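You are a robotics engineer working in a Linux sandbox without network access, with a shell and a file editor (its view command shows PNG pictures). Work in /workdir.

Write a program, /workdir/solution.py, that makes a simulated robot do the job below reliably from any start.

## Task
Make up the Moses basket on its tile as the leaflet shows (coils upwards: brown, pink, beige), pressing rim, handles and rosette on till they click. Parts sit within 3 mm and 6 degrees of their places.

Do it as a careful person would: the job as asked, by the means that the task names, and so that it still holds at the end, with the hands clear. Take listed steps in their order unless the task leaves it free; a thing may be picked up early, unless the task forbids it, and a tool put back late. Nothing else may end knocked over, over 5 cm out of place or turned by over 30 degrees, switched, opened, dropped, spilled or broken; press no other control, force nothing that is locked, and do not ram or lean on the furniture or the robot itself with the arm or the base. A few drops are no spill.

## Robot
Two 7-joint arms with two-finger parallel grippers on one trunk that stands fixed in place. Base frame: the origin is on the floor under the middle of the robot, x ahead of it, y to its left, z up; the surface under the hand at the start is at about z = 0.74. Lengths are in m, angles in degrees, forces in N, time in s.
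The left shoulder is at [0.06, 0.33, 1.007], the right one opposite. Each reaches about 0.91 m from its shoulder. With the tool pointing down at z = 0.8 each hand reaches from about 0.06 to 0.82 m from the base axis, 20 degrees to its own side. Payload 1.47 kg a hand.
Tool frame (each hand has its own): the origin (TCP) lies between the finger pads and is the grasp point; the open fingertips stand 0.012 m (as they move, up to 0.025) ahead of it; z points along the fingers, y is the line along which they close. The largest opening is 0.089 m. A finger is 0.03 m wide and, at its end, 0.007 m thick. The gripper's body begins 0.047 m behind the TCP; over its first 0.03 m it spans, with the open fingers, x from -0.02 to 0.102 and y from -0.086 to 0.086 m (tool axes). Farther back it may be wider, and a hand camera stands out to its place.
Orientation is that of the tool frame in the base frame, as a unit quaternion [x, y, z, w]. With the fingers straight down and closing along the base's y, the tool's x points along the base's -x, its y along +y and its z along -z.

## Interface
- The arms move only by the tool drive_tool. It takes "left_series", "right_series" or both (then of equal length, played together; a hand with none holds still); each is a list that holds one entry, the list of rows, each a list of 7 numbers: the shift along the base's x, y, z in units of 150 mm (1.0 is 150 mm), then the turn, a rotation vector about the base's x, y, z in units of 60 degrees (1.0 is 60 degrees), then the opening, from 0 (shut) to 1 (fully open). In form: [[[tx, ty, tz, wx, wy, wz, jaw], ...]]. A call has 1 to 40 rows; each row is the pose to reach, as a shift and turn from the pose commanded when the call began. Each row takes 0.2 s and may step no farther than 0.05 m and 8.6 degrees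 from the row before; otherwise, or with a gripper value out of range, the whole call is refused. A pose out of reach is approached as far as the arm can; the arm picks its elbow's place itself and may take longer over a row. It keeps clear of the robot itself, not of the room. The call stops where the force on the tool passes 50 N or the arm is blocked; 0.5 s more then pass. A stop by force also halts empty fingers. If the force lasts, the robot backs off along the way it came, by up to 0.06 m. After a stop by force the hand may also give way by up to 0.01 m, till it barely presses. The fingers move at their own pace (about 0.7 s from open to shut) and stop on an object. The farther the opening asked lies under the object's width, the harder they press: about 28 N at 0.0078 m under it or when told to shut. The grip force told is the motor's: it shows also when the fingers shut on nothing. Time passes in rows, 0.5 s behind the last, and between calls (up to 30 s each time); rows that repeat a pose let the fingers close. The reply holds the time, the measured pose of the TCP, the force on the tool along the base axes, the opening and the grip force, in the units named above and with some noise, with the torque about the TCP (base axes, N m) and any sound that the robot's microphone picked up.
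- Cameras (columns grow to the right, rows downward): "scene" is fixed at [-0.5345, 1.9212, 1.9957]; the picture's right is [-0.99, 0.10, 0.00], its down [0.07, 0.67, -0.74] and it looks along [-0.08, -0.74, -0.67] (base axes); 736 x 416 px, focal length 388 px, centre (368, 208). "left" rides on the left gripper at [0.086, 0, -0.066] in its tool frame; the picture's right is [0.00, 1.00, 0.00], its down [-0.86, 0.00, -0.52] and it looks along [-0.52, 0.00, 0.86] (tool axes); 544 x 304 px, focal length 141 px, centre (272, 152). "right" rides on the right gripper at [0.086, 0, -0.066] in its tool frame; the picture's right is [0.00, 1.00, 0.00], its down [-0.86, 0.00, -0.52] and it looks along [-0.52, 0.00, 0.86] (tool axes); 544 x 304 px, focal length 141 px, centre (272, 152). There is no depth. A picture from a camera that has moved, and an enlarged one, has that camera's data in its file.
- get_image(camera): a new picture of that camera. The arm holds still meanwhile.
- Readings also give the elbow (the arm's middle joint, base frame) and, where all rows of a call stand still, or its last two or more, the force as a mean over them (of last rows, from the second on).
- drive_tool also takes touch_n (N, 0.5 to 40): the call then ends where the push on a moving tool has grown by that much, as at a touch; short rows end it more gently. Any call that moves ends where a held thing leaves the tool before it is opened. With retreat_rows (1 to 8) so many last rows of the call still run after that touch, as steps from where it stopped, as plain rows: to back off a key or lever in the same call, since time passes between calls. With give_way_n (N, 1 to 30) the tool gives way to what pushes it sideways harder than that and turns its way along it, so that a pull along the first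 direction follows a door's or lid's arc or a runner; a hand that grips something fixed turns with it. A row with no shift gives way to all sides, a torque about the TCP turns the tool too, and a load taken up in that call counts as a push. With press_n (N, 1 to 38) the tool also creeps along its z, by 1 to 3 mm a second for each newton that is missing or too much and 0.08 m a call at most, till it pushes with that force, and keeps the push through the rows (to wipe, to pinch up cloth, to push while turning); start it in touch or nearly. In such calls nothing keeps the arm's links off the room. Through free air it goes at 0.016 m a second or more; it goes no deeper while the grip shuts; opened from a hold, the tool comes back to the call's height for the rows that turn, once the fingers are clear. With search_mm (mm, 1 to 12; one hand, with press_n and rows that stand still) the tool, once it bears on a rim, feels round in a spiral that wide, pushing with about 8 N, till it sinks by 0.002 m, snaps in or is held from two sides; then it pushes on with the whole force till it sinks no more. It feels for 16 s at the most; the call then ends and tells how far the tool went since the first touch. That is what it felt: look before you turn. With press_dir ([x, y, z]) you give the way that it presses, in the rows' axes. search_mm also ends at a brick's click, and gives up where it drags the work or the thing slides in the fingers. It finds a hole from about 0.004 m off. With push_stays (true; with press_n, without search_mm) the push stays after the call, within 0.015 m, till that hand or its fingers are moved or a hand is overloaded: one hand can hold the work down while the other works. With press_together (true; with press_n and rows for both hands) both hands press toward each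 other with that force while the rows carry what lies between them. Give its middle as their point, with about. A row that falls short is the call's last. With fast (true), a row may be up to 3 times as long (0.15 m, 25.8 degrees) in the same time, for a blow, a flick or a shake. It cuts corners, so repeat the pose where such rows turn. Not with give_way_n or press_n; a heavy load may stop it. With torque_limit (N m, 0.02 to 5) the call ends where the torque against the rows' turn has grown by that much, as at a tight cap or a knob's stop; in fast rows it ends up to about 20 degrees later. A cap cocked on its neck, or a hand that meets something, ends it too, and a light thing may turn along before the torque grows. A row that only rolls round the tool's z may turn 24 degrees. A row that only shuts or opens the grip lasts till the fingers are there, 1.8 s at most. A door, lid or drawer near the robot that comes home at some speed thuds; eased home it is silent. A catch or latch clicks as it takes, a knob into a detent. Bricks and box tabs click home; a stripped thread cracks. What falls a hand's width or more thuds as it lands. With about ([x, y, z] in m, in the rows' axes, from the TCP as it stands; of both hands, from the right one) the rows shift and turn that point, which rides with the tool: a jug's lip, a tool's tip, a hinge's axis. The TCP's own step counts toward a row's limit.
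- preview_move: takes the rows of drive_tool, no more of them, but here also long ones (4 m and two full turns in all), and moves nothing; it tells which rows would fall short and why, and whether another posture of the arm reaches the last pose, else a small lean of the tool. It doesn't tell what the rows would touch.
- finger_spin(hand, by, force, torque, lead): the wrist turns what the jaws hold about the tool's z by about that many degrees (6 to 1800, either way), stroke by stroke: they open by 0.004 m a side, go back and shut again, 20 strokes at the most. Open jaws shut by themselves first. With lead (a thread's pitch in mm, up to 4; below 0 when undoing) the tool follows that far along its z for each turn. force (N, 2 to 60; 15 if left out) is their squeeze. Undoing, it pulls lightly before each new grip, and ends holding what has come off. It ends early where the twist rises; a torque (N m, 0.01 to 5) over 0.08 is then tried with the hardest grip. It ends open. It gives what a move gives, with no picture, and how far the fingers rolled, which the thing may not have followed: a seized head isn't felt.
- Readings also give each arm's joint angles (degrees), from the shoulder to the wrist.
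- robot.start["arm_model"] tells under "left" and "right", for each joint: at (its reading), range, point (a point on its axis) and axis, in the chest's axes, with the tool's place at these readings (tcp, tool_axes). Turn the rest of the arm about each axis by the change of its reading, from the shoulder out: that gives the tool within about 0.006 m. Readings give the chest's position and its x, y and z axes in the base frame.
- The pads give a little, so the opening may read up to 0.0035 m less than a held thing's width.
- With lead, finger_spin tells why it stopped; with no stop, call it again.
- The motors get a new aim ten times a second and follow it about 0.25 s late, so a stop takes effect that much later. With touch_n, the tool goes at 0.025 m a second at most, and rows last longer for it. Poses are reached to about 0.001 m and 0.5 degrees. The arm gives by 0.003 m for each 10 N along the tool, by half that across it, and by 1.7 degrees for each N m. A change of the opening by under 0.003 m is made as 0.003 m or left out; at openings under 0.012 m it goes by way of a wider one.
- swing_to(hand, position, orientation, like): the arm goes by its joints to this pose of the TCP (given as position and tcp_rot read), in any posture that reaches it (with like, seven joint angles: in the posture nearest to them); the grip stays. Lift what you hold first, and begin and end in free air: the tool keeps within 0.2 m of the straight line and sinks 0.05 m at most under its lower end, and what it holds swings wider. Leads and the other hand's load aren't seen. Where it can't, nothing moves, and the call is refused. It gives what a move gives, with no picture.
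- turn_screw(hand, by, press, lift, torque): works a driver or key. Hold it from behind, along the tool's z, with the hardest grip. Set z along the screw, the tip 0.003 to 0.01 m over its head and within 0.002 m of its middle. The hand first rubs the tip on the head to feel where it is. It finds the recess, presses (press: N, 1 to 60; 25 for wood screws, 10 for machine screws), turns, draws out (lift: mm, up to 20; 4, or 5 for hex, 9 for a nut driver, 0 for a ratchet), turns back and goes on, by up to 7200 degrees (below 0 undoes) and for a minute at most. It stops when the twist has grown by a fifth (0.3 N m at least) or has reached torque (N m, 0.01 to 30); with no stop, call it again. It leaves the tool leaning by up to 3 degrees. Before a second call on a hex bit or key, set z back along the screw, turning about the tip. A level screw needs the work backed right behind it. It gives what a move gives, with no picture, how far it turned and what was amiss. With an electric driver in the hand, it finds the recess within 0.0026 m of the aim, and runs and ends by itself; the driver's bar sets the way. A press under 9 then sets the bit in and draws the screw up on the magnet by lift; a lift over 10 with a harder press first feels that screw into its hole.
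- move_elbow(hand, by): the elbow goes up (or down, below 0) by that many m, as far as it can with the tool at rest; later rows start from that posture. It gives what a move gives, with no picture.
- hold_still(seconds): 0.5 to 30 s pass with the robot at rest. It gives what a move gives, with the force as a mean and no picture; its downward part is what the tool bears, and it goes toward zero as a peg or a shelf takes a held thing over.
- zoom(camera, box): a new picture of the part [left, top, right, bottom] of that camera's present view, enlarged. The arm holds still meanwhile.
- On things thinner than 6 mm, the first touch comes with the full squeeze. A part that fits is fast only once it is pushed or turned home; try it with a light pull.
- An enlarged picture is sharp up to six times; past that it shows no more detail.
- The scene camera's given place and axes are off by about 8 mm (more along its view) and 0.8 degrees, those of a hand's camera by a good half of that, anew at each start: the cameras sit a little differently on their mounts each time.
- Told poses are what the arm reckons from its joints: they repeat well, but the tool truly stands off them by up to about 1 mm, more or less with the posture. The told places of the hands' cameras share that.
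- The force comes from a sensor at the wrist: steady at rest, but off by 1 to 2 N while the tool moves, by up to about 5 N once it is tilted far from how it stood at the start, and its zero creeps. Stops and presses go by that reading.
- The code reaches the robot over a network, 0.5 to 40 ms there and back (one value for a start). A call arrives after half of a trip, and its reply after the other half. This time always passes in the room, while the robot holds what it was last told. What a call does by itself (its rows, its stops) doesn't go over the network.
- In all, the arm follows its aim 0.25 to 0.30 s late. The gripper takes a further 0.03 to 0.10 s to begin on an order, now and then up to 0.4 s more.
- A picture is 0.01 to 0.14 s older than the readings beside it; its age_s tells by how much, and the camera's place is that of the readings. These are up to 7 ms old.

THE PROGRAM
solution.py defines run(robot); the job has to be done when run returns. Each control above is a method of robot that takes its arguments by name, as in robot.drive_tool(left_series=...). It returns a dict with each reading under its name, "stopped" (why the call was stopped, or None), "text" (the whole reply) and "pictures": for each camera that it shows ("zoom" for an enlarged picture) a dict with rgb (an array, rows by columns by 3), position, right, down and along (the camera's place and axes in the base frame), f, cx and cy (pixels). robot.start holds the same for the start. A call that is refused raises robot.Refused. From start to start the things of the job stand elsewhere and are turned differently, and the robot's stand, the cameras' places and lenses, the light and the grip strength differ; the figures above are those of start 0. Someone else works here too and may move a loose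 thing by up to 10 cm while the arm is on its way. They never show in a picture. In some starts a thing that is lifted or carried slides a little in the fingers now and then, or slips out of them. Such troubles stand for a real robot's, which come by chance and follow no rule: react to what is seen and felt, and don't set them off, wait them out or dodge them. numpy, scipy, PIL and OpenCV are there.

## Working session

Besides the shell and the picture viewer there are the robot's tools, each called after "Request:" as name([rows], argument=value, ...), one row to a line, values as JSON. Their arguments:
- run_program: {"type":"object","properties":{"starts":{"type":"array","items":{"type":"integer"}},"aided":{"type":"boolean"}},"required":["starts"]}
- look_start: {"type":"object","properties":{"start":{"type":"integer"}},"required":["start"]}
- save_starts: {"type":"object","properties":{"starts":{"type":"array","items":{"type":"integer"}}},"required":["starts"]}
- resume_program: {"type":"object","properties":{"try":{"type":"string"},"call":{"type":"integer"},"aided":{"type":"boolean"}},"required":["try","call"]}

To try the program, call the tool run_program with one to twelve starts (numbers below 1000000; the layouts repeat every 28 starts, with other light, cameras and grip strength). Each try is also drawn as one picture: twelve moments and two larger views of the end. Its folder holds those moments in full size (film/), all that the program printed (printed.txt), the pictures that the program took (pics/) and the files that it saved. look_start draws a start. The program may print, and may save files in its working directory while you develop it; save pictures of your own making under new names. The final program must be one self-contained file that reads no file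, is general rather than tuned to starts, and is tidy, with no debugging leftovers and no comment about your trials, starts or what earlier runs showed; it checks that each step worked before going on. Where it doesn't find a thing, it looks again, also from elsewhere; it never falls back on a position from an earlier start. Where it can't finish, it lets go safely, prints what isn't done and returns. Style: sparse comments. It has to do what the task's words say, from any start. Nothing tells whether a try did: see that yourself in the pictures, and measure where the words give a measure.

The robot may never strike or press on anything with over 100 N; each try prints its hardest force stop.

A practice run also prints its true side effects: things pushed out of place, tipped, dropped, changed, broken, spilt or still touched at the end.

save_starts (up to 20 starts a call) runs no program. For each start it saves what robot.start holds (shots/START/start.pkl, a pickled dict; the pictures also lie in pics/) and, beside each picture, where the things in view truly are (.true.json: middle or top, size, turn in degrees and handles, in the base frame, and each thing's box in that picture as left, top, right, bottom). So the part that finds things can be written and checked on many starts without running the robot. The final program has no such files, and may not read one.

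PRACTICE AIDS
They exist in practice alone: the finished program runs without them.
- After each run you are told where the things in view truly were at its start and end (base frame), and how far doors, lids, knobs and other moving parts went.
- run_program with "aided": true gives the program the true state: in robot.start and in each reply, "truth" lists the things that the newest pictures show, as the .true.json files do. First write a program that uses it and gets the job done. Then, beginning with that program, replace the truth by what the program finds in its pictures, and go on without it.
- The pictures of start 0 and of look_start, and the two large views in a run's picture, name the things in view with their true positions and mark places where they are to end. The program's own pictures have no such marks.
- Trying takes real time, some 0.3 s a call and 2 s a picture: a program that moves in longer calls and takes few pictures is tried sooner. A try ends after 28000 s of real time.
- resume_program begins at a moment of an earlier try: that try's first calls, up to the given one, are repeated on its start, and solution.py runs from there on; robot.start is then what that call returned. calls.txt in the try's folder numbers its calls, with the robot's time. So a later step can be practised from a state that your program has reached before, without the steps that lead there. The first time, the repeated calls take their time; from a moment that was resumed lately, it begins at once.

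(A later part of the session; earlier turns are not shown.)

```bash
cd /workdir && ls -la . src runs
```

```text
.:
total 104
drwxr-xr-x  7 agent agent  4096 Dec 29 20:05 .
drwxr-xr-x 22 root  root   4096 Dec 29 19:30 ..
-rw-r--r--  1 agent agent   293 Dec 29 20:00 fix0.pkl
-rw-r--r--  1 agent agent  1755 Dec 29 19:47 lib0.py
drwxr-xr-x  2 agent agent  4096 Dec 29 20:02 pics
drwxr-xr-x 19 agent agent  4096 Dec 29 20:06 runs
drwxr-xr-x 30 agent agent  4096 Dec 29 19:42 shots
-rw-r--r--  1 agent agent 26118 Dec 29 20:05 solution.py
drwxr-xr-x  2 agent agent  4096 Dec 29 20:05 src
drwxr-xr-x  3 agent agent  4096 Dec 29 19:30 start0
-rw-r--r--  1 agent agent  1215 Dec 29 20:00 t.py
-rw-r--r--  1 agent agent   754 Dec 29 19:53 t_kin.py
-rw-r--r--  1 agent agent   567 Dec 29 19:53 t_mount.py
-rw-r--r--  1 agent agent   783 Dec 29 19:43 truth.py
-rw-r--r--  1 agent agent  2502 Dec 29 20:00 x_cal.py
-rw-r--r--  1 agent agent  4411 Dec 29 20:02 x_dims.py
-rw-r--r--  1 agent agent  1875 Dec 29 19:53 x_hand.py
-rw-r--r--  1 agent agent   477 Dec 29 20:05 x_trace.py

runs:
total 76
drwxr-xr-x 19 agent agent 4096 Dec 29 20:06 .
drwxr-xr-x  7 agent agent 4096 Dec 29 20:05 ..
drwxr-xr-x  3 agent agent 4096 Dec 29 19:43 003_start1
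drwxr-xr-x  4 agent agent 4096 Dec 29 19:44 004_start0
drwxr-xr-x  4 agent agent 4096 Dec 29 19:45 005_start0
drwxr-xr-x  4 agent agent 4096 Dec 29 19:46 006_start0
drwxr-xr-x  4 agent agent 4096 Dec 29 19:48 007_start0
drwxr-xr-x  4 agent agent 4096 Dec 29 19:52 008_start0
drwxr-xr-x  4 agent agent 4096 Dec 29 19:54 009_start0
drwxr-xr-x  4 agent agent 4096 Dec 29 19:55 010_start0
drwxr-xr-x  4 agent agent 4096 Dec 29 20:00 011_start0
drwxr-xr-x  4 agent agent 4096 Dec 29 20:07 012_start12
drwxr-xr-x  4 agent agent 4096 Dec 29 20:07 012_start14
drwxr-xr-x  4 agent agent 4096 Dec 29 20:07 012_start17
drwxr-xr-x  4 agent agent 4096 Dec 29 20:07 012_start22
drwxr-xr-x  4 agent agent 4096 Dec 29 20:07 012_start23
drwxr-xr-x  4 agent agent 4096 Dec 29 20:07 012_start25
drwxr-xr-x  4 agent agent 4096 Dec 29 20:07 012_start6
drwxr-xr-x  4 agent agent 4096 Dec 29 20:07 012_start8

src:
total 48
drwxr-xr-x 2 agent agent 4096 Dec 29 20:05 .
drwxr-xr-x 7 agent agent 4096 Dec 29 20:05 ..
-rw-r--r-- 1 agent agent 1789 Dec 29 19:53 a_head.py
-rw-r--r-- 1 agent agent 1247 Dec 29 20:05 b2_gripper.py
-rw-r--r-- 1 agent agent 2866 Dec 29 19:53 b_kin.py
-rw-r--r-- 1 agent agent 4472 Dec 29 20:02 c_shapes.py
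-rw-r--r-- 1 agent agent 8451 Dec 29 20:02 d_vision.py
-rw-r--r-- 1 agent agent 5028 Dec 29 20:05 f_hand.py
```

```bash
cd /workdir && for f in src/a_head.py src/b_kin.py src/b2_gripper.py src/c_shapes.py; do echo "#### $f"; cat $f; done
```

```text
#### src/a_head.py
"""Makes up the Moses basket on its tile, finding every part with the hand cameras."""
import cv2
import numpy as np
from scipy import ndimage
from scipy.optimize import least_squares
from scipy.spatial.transform import Rotation

MM = 0.001
UP = np.array([0.0, 0.0, 1.0])


class Trouble(Exception):
    """A step did not work out."""


# ---------------------------------------------------------------- poses (4x4)

def shift(x=0.0, y=0.0, z=0.0):
    T = np.eye(4)
    T[:3, 3] = x, y, z
    return T


def turn(axis, degrees):
    T = np.eye(4)
    T[:3, :3] = Rotation.from_euler(axis, degrees, degrees=True).as_matrix()
    return T


def twist(v):
    T = shift(*v[:3])
    T[:3, :3] = Rotation.from_rotvec(v[3:6]).as_matrix()
    return T


def inv(T):
    out = np.eye(4)
    out[:3, :3] = T[:3, :3].T
    out[:3, 3] = -T[:3, :3].T @ T[:3, 3]
    return out


def apply(T, points):
    return np.asarray(points) @ T[:3, :3].T + T[:3, 3]


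def rotvec(R):
    return Rotation.from_matrix(R[:3, :3]).as_rotvec()


def gap(A, B):
    """Distance in m and angle in degrees between two poses."""
    return np.linalg.norm(A[:3, 3] - B[:3, 3]), np.degrees(np.linalg.norm(rotvec(inv(A) @ B)))


def yaw_of(T):
    return np.degrees(np.arctan2(T[1, 0], T[0, 0]))


def tilt_of(T):
    return np.degrees(np.arccos(np.clip(T[2, 2], -1, 1)))


def wrap(degrees, period=360.0):
    return (degrees + period / 2) % period - period / 2


def lifted(T, dz):
    return shift(z=dz) @ T


def at_height(T, z):
    return lifted(T, z - T[2, 3])


def level(x, y, z, yaw=0.0):
    return shift(x, y, z) @ turn('z', yaw)


def down(yaw=0.0, pitch=0.0):
    """Tool pointing down, its camera looking towards yaw; pitch leans the fingers that way."""
    return turn('z', yaw) @ turn('y', 180 - pitch)


#### src/b_kin.py
# ---------------------------------------------------------------- kinematics

class Chain:
    """An arm's joints, to tell beforehand which poses it reaches and in which posture."""

    def __init__(self, model, chest):
        self.at = np.radians(model['at'])
        self.low, self.high = np.radians(model['range']).T
        self.points = np.array(model['point']) + chest
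        self.axes = np.array(model['axis'])
        self.axes /= np.linalg.norm(self.axes, axis=1)[:, None]
        self.cross = [np.cross(np.eye(3), a) for a in self.axes]
        self.tool = shift(*(np.array(model['tcp']) + chest))
        self.tool[:3, :3] = Rotation.from_matrix(np.array(model['tool_axes']).T).as_matrix()
        self.shoulder = self.points[0]
        self.sense = np.sign(self.axes[0, 2])
        self.roll_sense = np.sign(self.axes[6] @ self.tool[:3, 2])

    def forward(self, q):
        T = np.eye(4)
        points, axes = np.empty((7, 3)), np.empty((7, 3))
        for i, d in enumerate(q - self.at):
            points[i] = T[:3, :3] @ self.points[i] + T[:3, 3]
            axes[i] = T[:3, :3] @ self.axes[i]
            K, step = self.cross[i], np.eye(4)
            step[:3, :3] += np.sin(d) * K + (1 - np.cos(d)) * K @ K
            step[:3, 3] = self.points[i] - step[:3, :3] @ self.points[i]
            T = T @ step
        return T @ self.tool, points, axes

    def solve(self, target, margin=10.0):
        """The elbow-up posture for a pose, or None if it has no room to spare there."""
        out = target[:3, 3] - 0.25 * target[:3, 2] - self.shoulder
        if np.linalg.norm(out) > 0.76:
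            return None
        q = np.radians([0.0, 10.0, 0.0, 100.0, 0.0, 70.0, 0.0])
        q[0] = self.sense * np.arctan2(out[1], out[0])
        rest = inv(self.forward(q)[0]) @ target
        q[6] = self.roll_sense * np.arctan2(rest[1, 0] - rest[0, 1], rest[0, 0] + rest[1, 1])
        free = [0, 1, 3, 4, 5, 6]
        for _ in range(40):
            T, points, axes = self.forward(q)
            error = np.r_[target[:3, 3] - T[:3, 3], 0.3 * rotvec(target @ inv(T))]
            if np.linalg.norm(error) < 0.5 * MM:
                break
            J = np.vstack([np.cross(axes, T[:3, 3] - points).T, 0.3 * axes.T])[:, free]
            step = np.linalg.solve(J.T @ J + 1e-4 * np.eye(6), J.T @ error)
            q[free] += step * min(1.0, 0.4 / np.abs(step).max())
        else:
            return None
        q = (q + np.pi) % (2 * np.pi) - np.pi
        room = np.degrees(np.minimum(q - self.low, self.high - q)).min()
        if room < margin or np.linalg.norm(points[4] - self.shoulder) > self.stretch:
            return None
        return q

    @property
    def stretch(self):
        upper, fore = self.points[3] - self.points[0], self.points[4] - self.points[3]
        return np.linalg.norm(upper) + np.linalg.norm(fore) - 0.008


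#### src/b2_gripper.py
MOUNT = shift(0.0863, 0.0, -0.0661) @ turn('y', -31.15) @ turn('z', 90)
WIDEST = 0.089


def fingertip(opening):
    """How far the fingertips stand ahead of the TCP; the linkage swings them forward as it shuts."""
    return np.sqrt(0.055 ** 2 - (opening / 2 - 0.0089) ** 2) - 0.03004


def gripper_boxes(shut, wide, margin=0.0, camera=False):
    """Boxes in the tool frame that hold the gripper at all openings from shut to wide."""
    tip = max(fingertip(shut), fingertip(wide))
    back = min(fingertip(shut), fingertip(wide))
    boxes = []
    for x, y, z0, z1 in ((0.015, 0.007, back - 0.040, tip), (0.010, 0.0125, back - 0.040, tip - 0.005),
                         (0.016, 0.024, back - 0.058, tip - 0.037)):
        boxes += [((-x, shut / 2, z0), (x, wide / 2 + y, z1)), ((-x, -wide / 2 - y, z0), (x, -shut / 2, z1))]
    span = 0.05 + 0.4 * wide
    boxes += [((-0.016, -span, -0.08), (0.016, span, tip - 0.056))]
    if camera:
        boxes += [((-0.02, -0.055, -0.077), (0.104, 0.055, -0.047)), ((-0.045, -0.055, -0.25), (0.104, 0.055, -0.07))]
    return [(np.array(low) - margin, np.array(high) + margin) for low, high in boxes]


def box_corners(low, high):
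    return np.array(np.meshgrid(*zip(low, high))).reshape(3, -1).T


#### src/c_shapes.py
# ---------------------------------------------------------------- shapes (given in mm)

class Shape:
    """A mesh of coloured sheets, each a grid of points that is closed along its first axis."""

    def __init__(self, *sheets):
        points, quads, edges, colours = [], [], [], []
        for grid, colour in sheets:
            n, m = grid.shape[:2]
            index = len(points) + np.arange(n * m).reshape(n, m)
            after, before = np.roll(index, -1, 0), np.roll(index, 1, 0)
            closed = np.allclose(grid[:, 0], grid[:, -1])
            up = np.r_[1:m, 1 if closed else m - 2]
            under = np.r_[m - 2 if closed else 1, 0:m - 1]
            quads.append(np.stack([index[:, :-1], after[:, :-1], after[:, 1:], index[:, 1:]], -1))
            round_ = np.stack([index, after, index[:, up], after[:, up],
                               index[:, under], after[:, under]], -1)
            along = np.stack([a[:, s] for a in (index, after, before)
                              for s in (np.s_[:-1], np.s_[1:])], -1)
            edges += [round_[:, :m - closed], along]
            points += list(grid.reshape(-1, 3) * MM)
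            colours += [colour] * (n * m)
        self.points, self.colours = np.array(points), np.array(colours)
        self.quads = np.vstack([q.reshape(-1, 4) for q in quads])
        self.edges = np.vstack([e.reshape(-1, 6) for e in edges])
        self.low, self.high = self.points.min(0), self.points.max(0)
        self.middle = (self.low + self.high) / 2
        self.radius = np.linalg.norm(self.points - self.middle, axis=1).max()


def oval(profile, colour, power=2.0, at=(0, 0), count=48):
    """Superellipses with the half axes and heights of a profile."""
    t = np.linspace(0, 2 * np.pi, count, endpoint=False)
    c, s = np.cos(t), np.sin(t)
    r = (np.abs(c) ** power + np.abs(s) ** power) ** (-1 / power)
    return np.stack([np.stack([at[0] + a * r * c, at[1] + b * r * s, z + 0 * t], -1)
                     for a, b, z in profile], 1), colour


def turned(profile, colour, at=(0, 0), z=0.0):
    return oval([(r, r, z + h) for r, h in profile], colour, at=at, count=16)


def ring(a, b, a_in, b_in, height, power, edge, colour):
    return oval([(a_in, b_in, 0), (a - edge, b - edge, 0), (a, b, edge), (a, b, height - edge),
                 (a - edge, b - edge, height), (a_in, b_in, height), (a_in, b_in, 0)], colour, power)


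def cushion(a, b, height, power, edge, colour):
    return oval([(0, 0, 0), (a - edge, b - edge, 0), (a, b, edge), (a, b, height - edge),
                 (a - 0.3 * edge, b - 0.3 * edge, height - 0.3 * edge), (a - edge, b - edge, height),
                 (a / 2, b / 2, height), (0, 0, height)], colour, power)


def pin(at, z, r=1.5, height=6.0, tip=0.8, taper=1.5):
    return turned([(r, 0), (r, height - taper), (tip, height), (0, height)], 'wood', at, z)


def bead(at, r=4.0, height=9.0, foot=3.0, neck=2.6, low=1.2, high=1.5):
    return turned([(0, 0), (foot, 0), (r, low), (r, height - high), (neck, height), (0, height)],
                  'wood', at)


def arch(half, foot, spring, top, r):
    t = np.linspace(0, np.pi, 11)
    path = np.vstack([[half, foot], np.c_[half * np.cos(t), spring + (top - spring) * np.sin(t)],
                      [-half, foot]])
    out = np.vstack([[1, 0], np.c_[np.cos(t), np.sin(t)], [-1, 0]])
    rows = []
    for a in np.linspace(0, 2 * np.pi, 8, endpoint=False):
        xz = path + r * np.cos(a) * out
        rows.append(np.c_[xz[:, 0], np.full(len(xz), r * np.sin(a)), xz[:, 1]])
    return np.array(rows), 'brown'


def canopy(half, pivot, rise, depth, front, back, power):
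    rib = np.radians(np.linspace(back, 90, 9))
    t = np.linspace(0, np.pi, 17)
    c, s = np.cos(t), np.sin(t)
    r = (np.abs(c) ** power + np.abs(s) ** power) ** (-1 / power)
    rows = []
    for angles, less, lead in ((rib, 0.0, front), (rib[::-1], 2.0, front)):
        rows += [np.c_[lead * np.sin(a) - (depth - less) * r * s * np.cos(a), (half - less) * r * c,
                       pivot + (rise - less) * r * s * np.sin(a)] for a in angles]
    return np.array(rows), 'gingham'


def block(low, high, colour):
    (x0, y0, z0), (x1, y1, z1) = low, high
    corners = np.array([(x0, y0), (x1, y0), (x1, y1), (x0, y1)], float)
    middle = np.tile(corners.mean(0), (4, 1))
    return np.stack([np.c_[xy, np.full(4, z)] for xy, z in
                     ((middle, z0), (corners, z0), (corners, z1), (middle, z1))], 1), colour
```

```bash
cd /workdir && for f in src/d_vision.py src/f_hand.py x_trace.py truth.py; do echo "#### $f"; cat $f; done
```

```text
#### src/d_vision.py
# ---------------------------------------------------------------- pictures and outlines

class Picture:
    """A hand camera's picture with the camera's corrected place."""

    def __init__(self, data, fix, opening=None):
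        self.rgb = np.asarray(data['rgb']).astype(np.float32)
        self.f, self.centre = data['f'], np.array([data['cx'], data['cy']]) - 0.5
        self.told = shift(*data['position'])
        axes = np.array([data['right'], data['down'], data['along']]).T
        self.told[:3, :3] = Rotation.from_matrix(axes).as_matrix()
        self.tool = self.told @ inv(MOUNT)
        self.camera = self.told @ fix
        self.opening = opening
        self.size = np.array(self.rgb.shape[1::-1])

    def pixels(self, local):
        return self.centre + self.f * local[..., :2] / np.maximum(local[..., 2:], 0.01)

    def project(self, points):
        return self.pixels(apply(inv(self.camera), points))

    def inside(self, uv, margin=0.0):
        return ((uv >= margin) & (uv <= self.size - 1 - margin)).all(-1)

    def sample(self, uv, image=None):
        return cv2.remap(self.rgb if image is None else image, uv.astype(np.float32), None,
                         cv2.INTER_LINEAR, borderMode=cv2.BORDER_REPLICATE)

    def finger_mask(self):
        mask = np.zeros(self.rgb.shape[:2], np.uint8)
        if self.opening is not None:
            for low, high in gripper_boxes(self.opening, self.opening, 1.2 * MM):
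                uv = self.project(apply(self.tool, box_corners(low, high)))
                cv2.fillConvexPoly(mask, cv2.convexHull(np.round(uv).astype(np.int32)), 1)
        return mask


def tone(rgb, weight=0.35):
    """Log brightness (weighted) and the two log colour ratios."""
    r, g, b = np.moveaxis(np.log(rgb + 8.0), -1, 0)
    return np.stack([weight * (r + g + b) / 3, r - g, b - g], -1)


def paint(size, polygons, depths, values):
    image = np.full(size[::-1], -1, np.int32)
    polygons = np.round(np.clip(polygons, -4000, 4000) * 8).astype(np.int32)
    for i in np.argsort(-depths):
        cv2.fillConvexPoly(image, polygons[i], int(values[i]), shift=3)
    return image


def outline(shape, pose, picture, others=(), spacing=1.0 * MM):
    """Points on a shape's visible outline: edge indices, shares along them and outward normals."""
    to_camera = inv(picture.camera)
    local = apply(to_camera @ pose, shape.points)
    uv = picture.pixels(local)
    e = shape.edges
    along = uv[e[:, 1]] - uv[e[:, 0]]
    length = np.linalg.norm(along, axis=1)
    normal = np.c_[along[:, 1], -along[:, 0]] / np.maximum(length, 1e-9)[:, None]
    middle = (uv[e[:, 0]] + uv[e[:, 1]]) / 2
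    one, two = (np.sum(((uv[e[:, k]] + uv[e[:, k + 1]]) / 2 - middle) * normal, 1) for k in (2, 4))
    folds = np.flatnonzero((one * two > 0) & (length > 1e-3))
    scale = picture.f / local[:, 2].mean()
    ends = np.cumsum(length[folds])
    steps = np.arange(0.5, ends[-1] / (spacing * scale)) * spacing * scale
    k = np.searchsorted(ends, steps)
    edge, share = folds[k], ((ends[k] - steps) / length[folds[k]])[:, None]
    normal = -normal[edge] * np.sign(one[edge])[:, None]
    point = local[e[edge, 0]] * (1 - share) + local[e[edge, 1]] * share
    where = picture.pixels(point)

    faces = np.vstack([local[shape.quads]] + [apply(to_camera @ T, s.points)[s.quads] for s, T in others])
    ids = paint(picture.size, picture.pixels(faces), faces[:, :, 2].mean(1), np.arange(len(faces)))
    outside = np.clip(np.round(where + 2.0 * normal).astype(int), 0, picture.size - 1)
    face = ids[outside[:, 1], outside[:, 0]]
    plane = np.cross(faces[face, 2] - faces[face, 0], faces[face, 3] - faces[face, 1])
    ray = np.c_[(outside - picture.centre) / picture.f, np.ones(len(face))]
    depth = np.sum(plane * faces[face].mean(1), 1) / (np.sum(plane * ray, 1) + 1e-15)
    depth = np.clip(depth, faces[face, :, 2].min(1), faces[face, :, 2].max(1))
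    own = face < len(shape.quads)
    alike = own & (shape.colours[shape.quads[face * own, 0]] == shape.colours[e[edge, 0]])
    keep = (face < 0) | ((depth > point[:, 2] + 0.5 * MM) & ~alike)
    keep &= picture.inside(where, 4) & (picture.finger_mask()[outside[:, 1], outside[:, 0]] == 0)
    return edge[keep], share[keep], normal[keep]


def find_edges(picture, where, normal, colours, reach, scale):
    """Searches along the normals for where each colour ends; gives offsets in px and strengths."""
    width = int(np.clip(round(0.8 * MM * scale), 2, 5))
    n = int(np.ceil(reach * scale)) + width + 1
    s = np.arange(-n, n + 1, dtype=float)
    tangent = normal[:, ::-1] * [1, -1]
    lines = where[:, None] + s[None, :, None] * normal[:, None]
    rgb = np.mean([picture.sample(lines + t * 0.3 * MM * scale * tangent[:, None])
                   for t in (-2, -1, 0, 1, 2)], 0)
    total = np.cumsum(np.pad(rgb, ((0, 0), (1, 0), (0, 0))), 1)
    means = (total[:, width:] - total[:, :-width]) / width
    inner, outer = means[:, :-width - 1], means[:, width + 1:]
    s = s[width:-width]
    score = np.zeros(inner.shape[:2])
    for colour in set(colours):
        mine = colours == colour
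        weight = 0.6 if colour in ('wood', 'white') else 0.3
        own = np.median(tone(inner[mine, len(s) // 2 - 1], weight), 0)
        apart = [np.linalg.norm(tone(side[mine], weight) - own, axis=-1) for side in (outer, inner)]
        score[mine] = np.minimum(apart[0], 0.6) - np.minimum(apart[1], 0.6)
    best = np.argmax(score * np.exp(-0.5 * (s / (reach * scale)) ** 2), 1)
    rows = np.arange(len(best))
    contrast = inner[rows, best] - outer[rows, best]
    slope = -np.gradient(np.einsum('nsc,nc->ns', rgb, contrast), axis=1)[:, width:-width]
    slope = np.maximum(slope, 0) ** 2 + 1e-6
    offset = s[best]
    for _ in range(3):
        w = slope * np.exp(-0.5 * ((s - offset[:, None]) / (0.6 * width)) ** 2)
        offset = (w * s).sum(1) / w.sum(1)
    return offset, score[rows, best]


def match(shape, pose, picture, reach, others=(), only=None):
    """Outline points of a shape and where the picture shows them."""
    edge, share, normal = outline(shape, pose, picture, others, min(1.0 * MM, shape.radius / 30))
    colours = shape.colours[shape.edges[edge, 0]]
    if only is not None:
        edge, share, normal, colours = (a[np.isin(colours, only)] for a in (edge, share, normal, colours))
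    if len(edge) < 8:
        return None
    ends = shape.edges[edge, :2]
    points = shape.points[ends[:, 0]] * (1 - share) + shape.points[ends[:, 1]] * share
    where = picture.project(apply(pose, points))
    scale = picture.f / apply(inv(picture.camera) @ pose, shape.middle)[2]
    offset, strength = find_edges(picture, where, normal, colours, reach, scale)
    return dict(picture=picture, points=points, normal=normal, scale=scale, ends=ends, share=share,
                seen=where + offset[:, None] * normal, weight=np.clip((strength - 0.03) / 0.15, 0, 1))


def misfit(m, pixels):
    """Distances in mm between matched outline points and their edges."""
    return np.sum((pixels - m['seen']) * m['normal'], 1) / m['scale'] / MM


def fit(shape, pose, pictures, slack, reaches=(3, 2, 1.2, 0.8, 0.8), others=(), only=None, prior=None):
    """Refines a pose on outlines. slack: expected error along (mm) and about (degrees) its axes.

    Gives the pose and the share of the outline that lies on an edge.
    """
    slack = np.r_[np.array(slack[:3]) * MM, np.radians(slack[3:])]
    prior = pose if prior is None else prior
    offset = inv(prior) @ pose
    v = np.r_[offset[:3, 3], rotvec(offset)] / slack
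    for reach in reaches:
        matches = [match(shape, pose, p, reach * MM, others, only) for p in pictures]
        matches = [m for m in matches if m]
        if not matches:
            return pose, 0.0

        def errors(v):
            T = prior @ twist(v * slack)
            return np.concatenate([misfit(m, m['picture'].project(apply(T, m['points']))) for m in matches])

        weight = np.concatenate([m['weight'] for m in matches])
        for _ in range(5):
            r = errors(v)
            J = np.stack([(errors(v + d) - r) / 1e-3 for d in 1e-3 * np.eye(6)], 1)
            w = weight / (1 + (r / (0.3 * reach)) ** 2) ** 2 / (0.6 * reach) ** 2
            v = v - np.linalg.solve(J.T @ (J * w[:, None]) + np.eye(6), J.T @ (w * r) + v)
        pose = prior @ twist(v * slack)
    return pose, float(np.mean((np.abs(errors(v)) < max(0.5, 0.6 * reach)) & (weight > 0.2)))


#### src/f_hand.py
# ---------------------------------------------------------------- one arm

def between(A, B, step=0.045, spin=0.0):
    """Poses from A to B in steps that a row allows, turning by spin degrees about the vertical on the way."""
    rest = rotvec(turn('z', -spin) @ B @ inv(A))
    way = B[:3, 3] - A[:3, 3]
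    count = max(1, int(np.ceil(max(np.linalg.norm(way) / step,
                                   (abs(spin) + np.degrees(np.linalg.norm(rest))) / 8.0))))
    poses = []
    for s in np.arange(1, count + 1) / count:
        T = turn('z', s * spin) @ twist(np.r_[0, 0, 0, s * rest]) @ A
        T[:3, 3] = A[:3, 3] + s * way
        poses.append(T)
    return poses


def camera_view(point, yaw, pitch, distance, aside=0.0):
    """Tool pose whose camera sees a point from this distance, aside degrees towards the fingers."""
    tool = down(yaw, pitch)
    ray = tool @ MOUNT @ turn('x', -aside)
    return shift(*(np.asarray(point) - ray[:3, 3] - distance * ray[:3, 2])) @ tool


class Hand:
    def __init__(self, robot, side):
        self.robot, self.side = robot, side
        self.chain = Chain(robot.start['arm_model'][side], np.array(robot.start['chest position']))
        self.fix = np.eye(4)
        self.white = np.zeros(3)
        self.asked = WIDEST
        self.load = None
        self.read(robot.start)
        self.aim = self.pose

    def read(self, reply):
        self.pose = shift(*reply[self.side + '_position'])
        self.pose[:3, :3] = Rotation.from_quat(reply[self.side + '_tcp_rot']).as_matrix()
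        self.opening = reply[self.side + '_opening']
        self.force = np.array(reply[self.side + '_contact_force'])
        self.joints = np.radians(reply[self.side + '_joint angles'])
        self.reply = reply

    def drive(self, poses, settle=2, **options):
        """Plays poses as rows; tells whether the hand got to the last one."""
        poses = list(poses) + list(poses[-1:]) * settle
        while poses:
            rows = []
            for T in poses[:40]:
                way, spin = T[:3, 3] - self.aim[:3, 3], np.degrees(rotvec(T @ inv(self.aim)))
                if np.linalg.norm(spin) > 165:
                    break
                rows.append([*(way / 0.15).tolist(), *(spin / 60).tolist(), float(self.asked / WIDEST)])
            self.read(self.robot.drive_tool(**{self.side + '_series': [rows]}, **options))
            self.aim, poses = poses[len(rows) - 1], poses[len(rows):]
            distance, angle = gap(self.aim, self.pose)
            trace('drive', self, len(rows), options)
            if self.reply['stopped'] or 'out of reach' in self.reply['text'] or distance > 0.015 or angle > 5:
                self.aim = self.pose
                return False
        return True

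    def line(self, target, step=0.045, **options):
        return self.drive(between(self.aim, target, step), **options)

    def spin_to(self, target):
        """The turn about the vertical that takes the wrist to a pose without meeting its end stop."""
        q = self.chain.solve(target, margin=3.0)
        if q is None:
            return None
        bearing = [np.arctan2(*(T[:3, 3] - self.chain.shoulder)[1::-1]) for T in (self.aim, target)]
        needed = np.degrees(bearing[1] - bearing[0] - self.chain.roll_sense * (q[6] - self.joints[6]))
        R = target @ inv(self.aim)
        return needed + wrap(np.degrees(np.arctan2(R[1, 0] - R[0, 1], R[0, 0] + R[1, 1])) - needed)

    def swing(self, target):
        """Goes by the joints into the elbow-up posture; for use in free air."""
        q = self.chain.solve(target, margin=3.0)
        if q is None:
            return False
        try:
            self.read(self.robot.swing_to(
                hand=self.side, position=target[:3, 3].tolist(), like=np.degrees(q).tolist(),
                orientation=Rotation.from_matrix(target[:3, :3]).as_quat().tolist()))
        except self.robot.Refused:
            return False
        arrived = gap(target, self.pose)[0] < 0.003 and not self.reply['stopped']
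        self.aim = target if arrived else self.pose
        trace('swing', self, 0, {})
        return arrived

    def jaws(self, opening):
        self.asked = float(np.clip(opening, 0.0, WIDEST))
        self.drive([self.aim], settle=1)

    def look(self, point, span):
        """An enlarged picture that shows about span m round a point."""
        local = apply(inv(self.pose @ MOUNT @ self.fix), point)
        whole = self.robot.start['pictures'][self.side]
        size = np.array(whole['rgb'].shape[1::-1])
        half = size / 2 / np.clip(size[1] * local[2] / (whole['f'] * span), 1.0, 6.0)
        middle = np.array([whole['cx'], whole['cy']]) + whole['f'] * local[:2] / max(local[2], 0.01)
        middle = np.clip(middle, half, size - half)
        reply = self.robot.zoom(camera=self.side, box=np.r_[middle - half, middle + half].tolist())
        self.read(reply) if self.side + '_position' in reply else None
        return Picture(reply['pictures']['zoom'], self.fix, self.opening)


#### x_trace.py
import pickle
np.set_printoptions(precision=2,suppress=True,linewidth=200)
VERBOSE=True
def trace(what,h,n,opt):
    r=h.reply
    if VERBOSE: print('   ',what,h.side[0],r['clock'],n,'at',(h.pose[:3,3]*1000).round(1),'err',(h.pose[:3,3]-h.aim[:3,3])*1000,'%.2f'%gap(h.pose,h.aim)[1],'F',h.force,'op %.1f'%(h.opening*1000),opt or '',r['stopped'] or '',[l for l in r['text'].split('\n') if not l.startswith(('left_','right_','chest','clock')) and 'joints allow' not in l] or '')
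#### truth.py
import json,glob
def truth(s):
    d={}
    for c in ('scene','left','right'):
        for t in json.load(open(f'shots/{s}/pics/000_{c}.true.json'))['things']:
            k=t['name']
            if k=='twine handle':
                k+=' %.3f %.3f'%tuple(t['centre'][:2])
            d[k]=t
    return d
if __name__=='__main__':
    import collections,pickle
    by=collections.defaultdict(list)
    for s in range(28):
        for k,t in truth(s).items(): by[t['name']].append((s,t))
    for n,l in by.items():
        print(n,len(l))
        for s,t in l: print('  ',s,t['centre'],t['size'] if s==l[0][0] or t['size']!=l[0][1]['size'] else '',t['yaw'],t['tilt'],t['foot_top_z'],{k:v for k,v in t.items() if k not in('name','centre','size','yaw','tilt','foot_top_z','box')} or '')
```

```bash
cd /workdir && cat x_cal.py; echo ------; cat x_dims.py; echo -----; sed -n '/^def run/,$p' solution.py; ls runs/012_start6 runs/012_start6/pics | head -50
```

```text
def cam_pose(p):
    C=shift(*p['position']);C[:3,:3]=Rotation.from_matrix(np.array([p['right'],p['down'],p['along']]).T).as_matrix();return C
def project(p,C,P):
    d=apply(inv(C),P);return np.stack([p['cx']+p['f']*d[...,0]/d[...,2],p['cy']+p['f']*d[...,1]/d[...,2]],-1)
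def feature_cal(pics,P,verbose=False,half=(0.05,0.07)):
    x=np.zeros(6);z=P[2];res=0.00025
    gx,gy=np.meshgrid(np.arange(-half[0],half[0],res)+P[0],np.arange(-half[1],half[1],res)+P[1])
    for it in range(3):
        G=np.stack([gx,gy,np.full_like(gx,z)],-1);ims=[];uvs=[]
        for p in pics:
            uv=project(p,cam_pose(p)@twist(x),G).astype(np.float32)
            g=np.log(cv2.cvtColor(p['rgb'],cv2.COLOR_RGB2GRAY).astype(np.float32)+5)
            w=cv2.remap(g,uv[...,0]-.5,uv[...,1]-.5,cv2.INTER_CUBIC,borderMode=cv2.BORDER_REPLICATE)
            w=cv2.GaussianBlur(w,(0,0),1.5)-cv2.GaussianBlur(w,(0,0),12)
            ims.append(np.clip(128+w*400,0,255).astype(np.uint8));uvs.append(uv)
        pts=cv2.goodFeaturesToTrack(ims[0],80,0.003,25,blockSize=15)
        obs=[]
        for i,(im,uv) in enumerate(zip(ims,uvs)):
            s,_=cv2.phaseCorrelate(ims[0].astype(np.float32),im.astype(np.float32))
            q,ok,e=cv2.calcOpticalFlowPyrLK(ims[0],im,pts,pts+np.float32(s),winSize=(41,41),maxLevel=2 if it==0 else 0,flags=cv2.OPTFLOW_USE_INITIAL_FLOW)
            for j in range(len(pts)):
                W=np.array([gx[0,0]+q[j,0,0]*res,gy[0,0]+q[j,0,1]*res,z]);u=project(pics[i],cam_pose(pics[i])@twist(x),W)
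                if ok[j] and 15<u[0]<529 and 15<u[1]<289: obs.append((i,j,*u))
        obs=np.array(obs);I,J=obs[:,0].astype(int),obs[:,1].astype(int)
        Cs=[cam_pose(p) for p in pics]
        rays=np.array([[(u-pics[i]['cx'])/pics[i]['f'],(v-pics[i]['cy'])/pics[i]['f'],1] for i,(u,v) in zip(I,obs[:,2:])])
        def resid(v):
            C=np.array([c@twist(v) for c in Cs])[I];d=np.einsum('nij,nj->ni',C[:,:3,:3],rays)
            W=C[:,:3,3]+d*((v[6]-C[:,2,3])/d[:,2])[:,None];W=W[:,:2]
            m=np.stack([np.bincount(J,W[:,k])/np.maximum(np.bincount(J),1) for k in(0,1)],1)
            return ((W-m[J])*1000).ravel()
        r=least_squares(resid,np.r_[x,z],loss='soft_l1',f_scale=0.2,x_scale=1e-3)
        x,z=r.x[:6],r.x[6]
        if verbose:print(it,len(obs),x[:3]*1000,np.degrees(x[3:]),z,np.median(np.abs(r.fun)))
    if verbose:
        for i in range(len(pics)):print(i,np.median(r.fun.reshape(-1,2)[I==i],0),r.fun.reshape(-1,2)[I==i].std(0))
    return x,z,ims
------
exec(''.join(open(f'src/{n}.py').read() for n in('a_head','c_shapes','d_vision')))
import pickle,sys
np.set_printoptions(precision=2,suppress=True,linewidth=170)
MOUNT=shift(0.086,0,-0.066);MOUNT[:3,:3]=Rotation.from_matrix(np.array([[0,1,0],[-.8557,0,-.5174],[-.5174,0,.8557]]).T).as_matrix()
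o=pickle.load(open('runs/011_start0/f.pkl','rb'));fix=pickle.load(open('fix0.pkl','rb'))
def rim(a,b,ai,bi,h,n,e,hx,hy,gx,gy,rx,r,ph,tip,tap):
    return Shape(ring(a,b,ai,bi,h,n,e,'brown'),*[pin(p,h,r,ph,tip,tap) for p in[(hx,hy),(hx,-hy),(gx,gy),(gx,-gy),(-gx,gy),(-gx,-gy),(rx,0)]])
def lining(A,B,fh,a,b,H,n,e):
    return Shape(oval([(0,0,0),(A-1,B-1,0),(A,B,1),(A,B,fh-1),(A-1,B-1,fh),(a,b,fh),(a,b,H/2),(a,b,H-e),(a-e,b-e,H),(a-2,b-2,H),(a-2,b-2,H/2),(a-2,b-2,4),(0,0,4)],'brown',n))
def handle(hx,r,h,foot,neck,low,high,half,spring,top,rr):
    return Shape(bead((hx,0),r,h,foot,neck,low,high),bead((-hx,0),r,h,foot,neck,low,high),arch(half,h,spring,top,rr))
def hood(hy,*c):
    return Shape(bead((0,hy),*BEAD),bead((0,-hy),*BEAD),canopy(*c))
BEAD=(4,9,3,2.6,1.2,1.5)
def ros(r0,h0,r1,h1,h2,r3,h3): return Shape(turned([(0,0),(r0,0),(r0,h0),(r1,h1),(r1,h2),(r3,h3),(0,h3)],'blue'))
def at(c,yaw,h): return level(c[0],c[1],.749,yaw)
J={'beige':('right',lambda *p:Shape(ring(*p,'beige')),[51.5,28.5,45,23,9,2.5,1],level(.62,-.305,.749,-90)),
'pink':('left',lambda *p:Shape(ring(*p,'pink')),[50,27.5,45,23,9,2.5,1],level(.614,.074,.749,75)),
'brown':('right',lambda *p:Shape(ring(*p,'brown')),[49,27,45,23,9,2.5,1],None),
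'rim':('right',rim,[53,29.5,45,23,8,2.5,1,-26,23.5,10,25.5,49,1.5,6,.8,1.5],level(.689,-.08,.749,-179)),
'lining':('left',lining,[47.5,25.5,3.5,44,22,39,2.5,.7],None),
'h1':('right',handle,[10,4,9,3,2.6,1.2,1.5,10,16,26,1.6],shift(.533,-.283,.752)@turn('z',96)@turn('x',97)@shift(0,0,-.014)),
'hood':('right',hood,[23.5,24.5,8,24,25,1,-12,2.1],level(.633,-.507,.749,90)@turn('y',-4)@shift(.0105)),
'quilt':('right',lambda *p:Shape(cushion(*p,'gingham')),[23,16.5,9,4,2],level(.715,-.332,.749,136)),
'matt':('left',lambda *p:Shape(cushion(*p,'white')),[40,18,19,2.5,2],level(.73,.018,.749,96)),
'pillow':('left',lambda *p:Shape(cushion(*p,'white')),[8,12.5,10,4,2],level(.63,.17,.749,-70)),
'ros':('left',ros,[5.5,5,6,6,9.5,2,12],level(.695,.181,.749,0)),
}
def draw(shape,pose,pics,fn,ms=None):
    ims=[]
    for p in pics:
        im=cv2.resize(p.rgb[:,:,::-1].astype('u1'),None,fx=1.5,fy=1.5,interpolation=cv2.INTER_CUBIC);m=match(shape,pose,p,1*MM)
        if m:
          for u,s,w in zip(p.project(apply(pose,m['points'])),m['seen'],m['weight']):
            cv2.circle(im,tuple(np.round((u+.5)*1.5-.5).astype(int).tolist()),0,(0,255,255),-1)
            if w>.2:cv2.circle(im,tuple(np.round((s+.5)*1.5-.5).astype(int).tolist()),0,(0,0,255),-1)
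        ims.append(im)
    ims+=[ims[0]*0]*(len(ims)%2)
    cv2.imwrite(fn,np.vstack([np.hstack(ims[i:i+2]) for i in range(0,len(ims),2)]))
if __name__=='__main__':
  for name in sys.argv[1:] or J:
    side,make,p0,pose=J[name];p0=np.array(p0,float);p=p0.copy()
    pics=[Picture(d,twist(fix[side])) for d in o[name]]
    if pose is None:
        c,yaw,t,h={'brown':((.484,-.508,.75),140,12,.0045),'lining':((.446,.109,.765),-47,8,.0195)}[name]
        pose=max((fit(make(*p),shift(*c)@turn('z',a)@turn('x',t)@turn('z',yaw-a)@shift(z=-h),pics,(5,5,5,10,10,10),(4,2,1)) for a in range(0,360,60)),key=lambda r:r[1])[0]
    pose,q=fit(make(*p),pose,pics,(5,5,5,10,10,10))
    for reach in (2,1.5,1,1,.8,.8):
        sh=make(*p);ms=[m for m in(match(sh,pose,pc,reach*MM) for pc in pics) if m]
        D=np.array([(make(*(p+d)).points-sh.points)/.01 for d in .01*np.eye(len(p))])
        def res(v):
            V=sh.points+np.tensordot(v[6:6+len(p)],D,1);T=pose@twist(v[:6]*[MM,MM,MM,.01,.01,.01]);u=v[6+len(p):].reshape(-1,2)
            return np.concatenate([misfit(m,u[i]*m['scale']*MM+m['picture'].project(apply(T,V[m['ends'][:,0]]*(1-m['share'])+V[m['ends'][:,1]]*m['share'])))*np.sqrt(m['weight']) for i,m in enumerate(ms)]+[(p+v[6:6+len(p)]-p0)*.15,u.ravel()*.5])
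        r=least_squares(res,np.zeros(6+len(p)+2*len(ms)),loss='cauchy',f_scale=.25*reach)
        p=p+r.x[6:6+len(p)];pose=pose@twist(r.x[:6]*[MM,MM,MM,.01,.01,.01])
    print(name,p,'pose',pose[:3,3]*1000,'%.1f %.1f'%(yaw_of(pose),tilt_of(pose)),'med %.3f'%np.median(np.abs(r.fun)),q,(make(*p).high-make(*p).low)*1000)
    draw(make(*p),pose,pics,f'pics/d_{name}.png')
-----
def run(robot):
    R,L=Hand(robot,'right'),Hand(robot,'left')
    out={'survey':[],'right':[],'left':[]}
    def raw(h,P,span):
        p=h.look(P,span);p.rgb=p.rgb.astype('u1');return dict(p.__dict__,side=h.side)
    park={R:shift(0.3,-0.38,1.08)@down(180),L:shift(0.3,0.45,1.08)@down(180)}
    L.swing(park[L])
    tile=[t for t in robot.start['truth'] if 'tile' in t['name']][0]['centre']
    for h,ys in ((R,(-0.44,-0.08)),(L,(0.28,))):
        xs=[0.42,0.69]
        for y in ys:
            for x in xs:
                P=np.array([x,y,0.75]);T=camera_view(P,180,-15,0.33,-16)
                if not h.swing(T):print('no swing',P)
                h.line(h.aim)
                out['survey'].append(raw(h,P,0.30))
            xs=xs[::-1]
        P=np.array([*tile[:2],0.759])
        for yaw,pitch,dist,off in [(90,0,.17,0),(90,-15,.28,-16),(180,0,.17,0),(180,-25,.16,-6),(270,0,.17,0),(270,-10,.15,-20)]:
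            T=camera_view(P,yaw,pitch,dist,off);s=h.spin_to(T)
            if s is None:print('cannot',h.side,yaw,pitch);continue
            h.drive(between(h.aim,T,spin=s),settle=3)
            out[h.side].append(raw(h,P,0.17))
        h.asked=0.02
        T=shift(P[0]-.03,P[1],0.759+fingertip(0.02)+0.006)@down(180)
        if h.chain.solve(T) is not None:
            h.drive(between(h.aim,lifted(T,.06),spin=h.spin_to(T))+between(lifted(T,.06),T))
            h.line(lifted(T,-0.01),step=0.0005,touch_n=3,settle=0)
            h.read(robot.hold_still(seconds=.5))
            out['touch'+h.side]=(h.pose[2,3]-fingertip(h.opening),h.force[2]);print(out['touch'+h.side])
            h.asked=WIDEST
            h.line(lifted(T,0.05));h.line(lifted(T,0.1));h.line(lifted(T,0.15))
        h.line(at_height(h.aim,1.0));h.swing(park[h])
    pickle.dump(out,open('f.pkl','wb'))
runs/012_start6:
calls.txt
f.pkl
film
film.png
pics
printed.txt
solution.py

runs/012_start6/pics:
000_left.json
000_left.png
000_right.json
000_right.png
000_scene.json
000_scene.png
005_zoom.json
005_zoom.png
009_zoom.json
009_zoom.png
012_zoom.json
012_zoom.png
016_zoom.json
016_zoom.png
018_zoom.json
018_zoom.png
021_zoom.json
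021_zoom.png
023_zoom.json
023_zoom.png
026_zoom.json
026_zoom.png
028_zoom.json
028_zoom.png
043_zoom.json
043_zoom.png
046_zoom.json
046_zoom.png
049_zoom.json
049_zoom.png
051_zoom.json
051_zoom.png
054_zoom.json
054_zoom.png
056_zoom.json
056_zoom.png
059_zoom.json
059_zoom.png
061_zoom.json
061_zoom.png
```

View /workdir/start0/pics/000_scene.png

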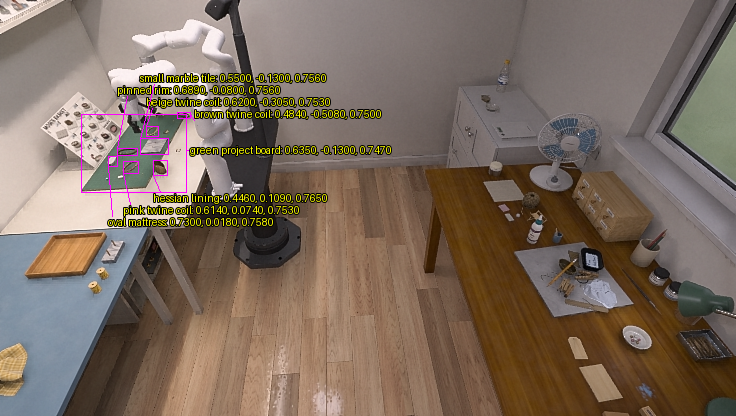

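```bash
cd /workdir && cat > x_sheet.py <<'E'
import pickle,cv2,numpy as np,sys
def sheet(ims,fn,cols=3):
    ims=[np.ascontiguousarray(i[:,:,::-1]).astype('u1') for i in ims]
    ims+=[ims[0]*0]*(-len(ims)%cols)
    cv2.imwrite(fn,np.vstack([np.hstack(ims[i:i+cols]) for i in range(0,len(ims),cols)]))
if __name__=='__main__':
    o=pickle.load(open(f'runs/012_start{sys.argv[1]}/f.pkl','rb'))
    sheet([p['rgb'] for p in o['survey']+o['right']],'pics/s.png')
E
python x_sheet.py 6; cp pics/s.png pics/s6.png; python x_sheet.py 22; cp pics/s.png pics/s22.png; ls pics
```

```text
a0.png
a1.png
a2.png
a3.png
a4.png
all.png
b0.png
d_beige.png
d_brown.png
d_h1.png
d_hood.png
d_lining.png
d_matt.png
d_pillow.png
d_pink.png
d_quilt.png
d_rim.png
d_ros.png
leaf0.png
leaf1.png
leaf2.png
s.png
s22.png
s6.png
t.png
```

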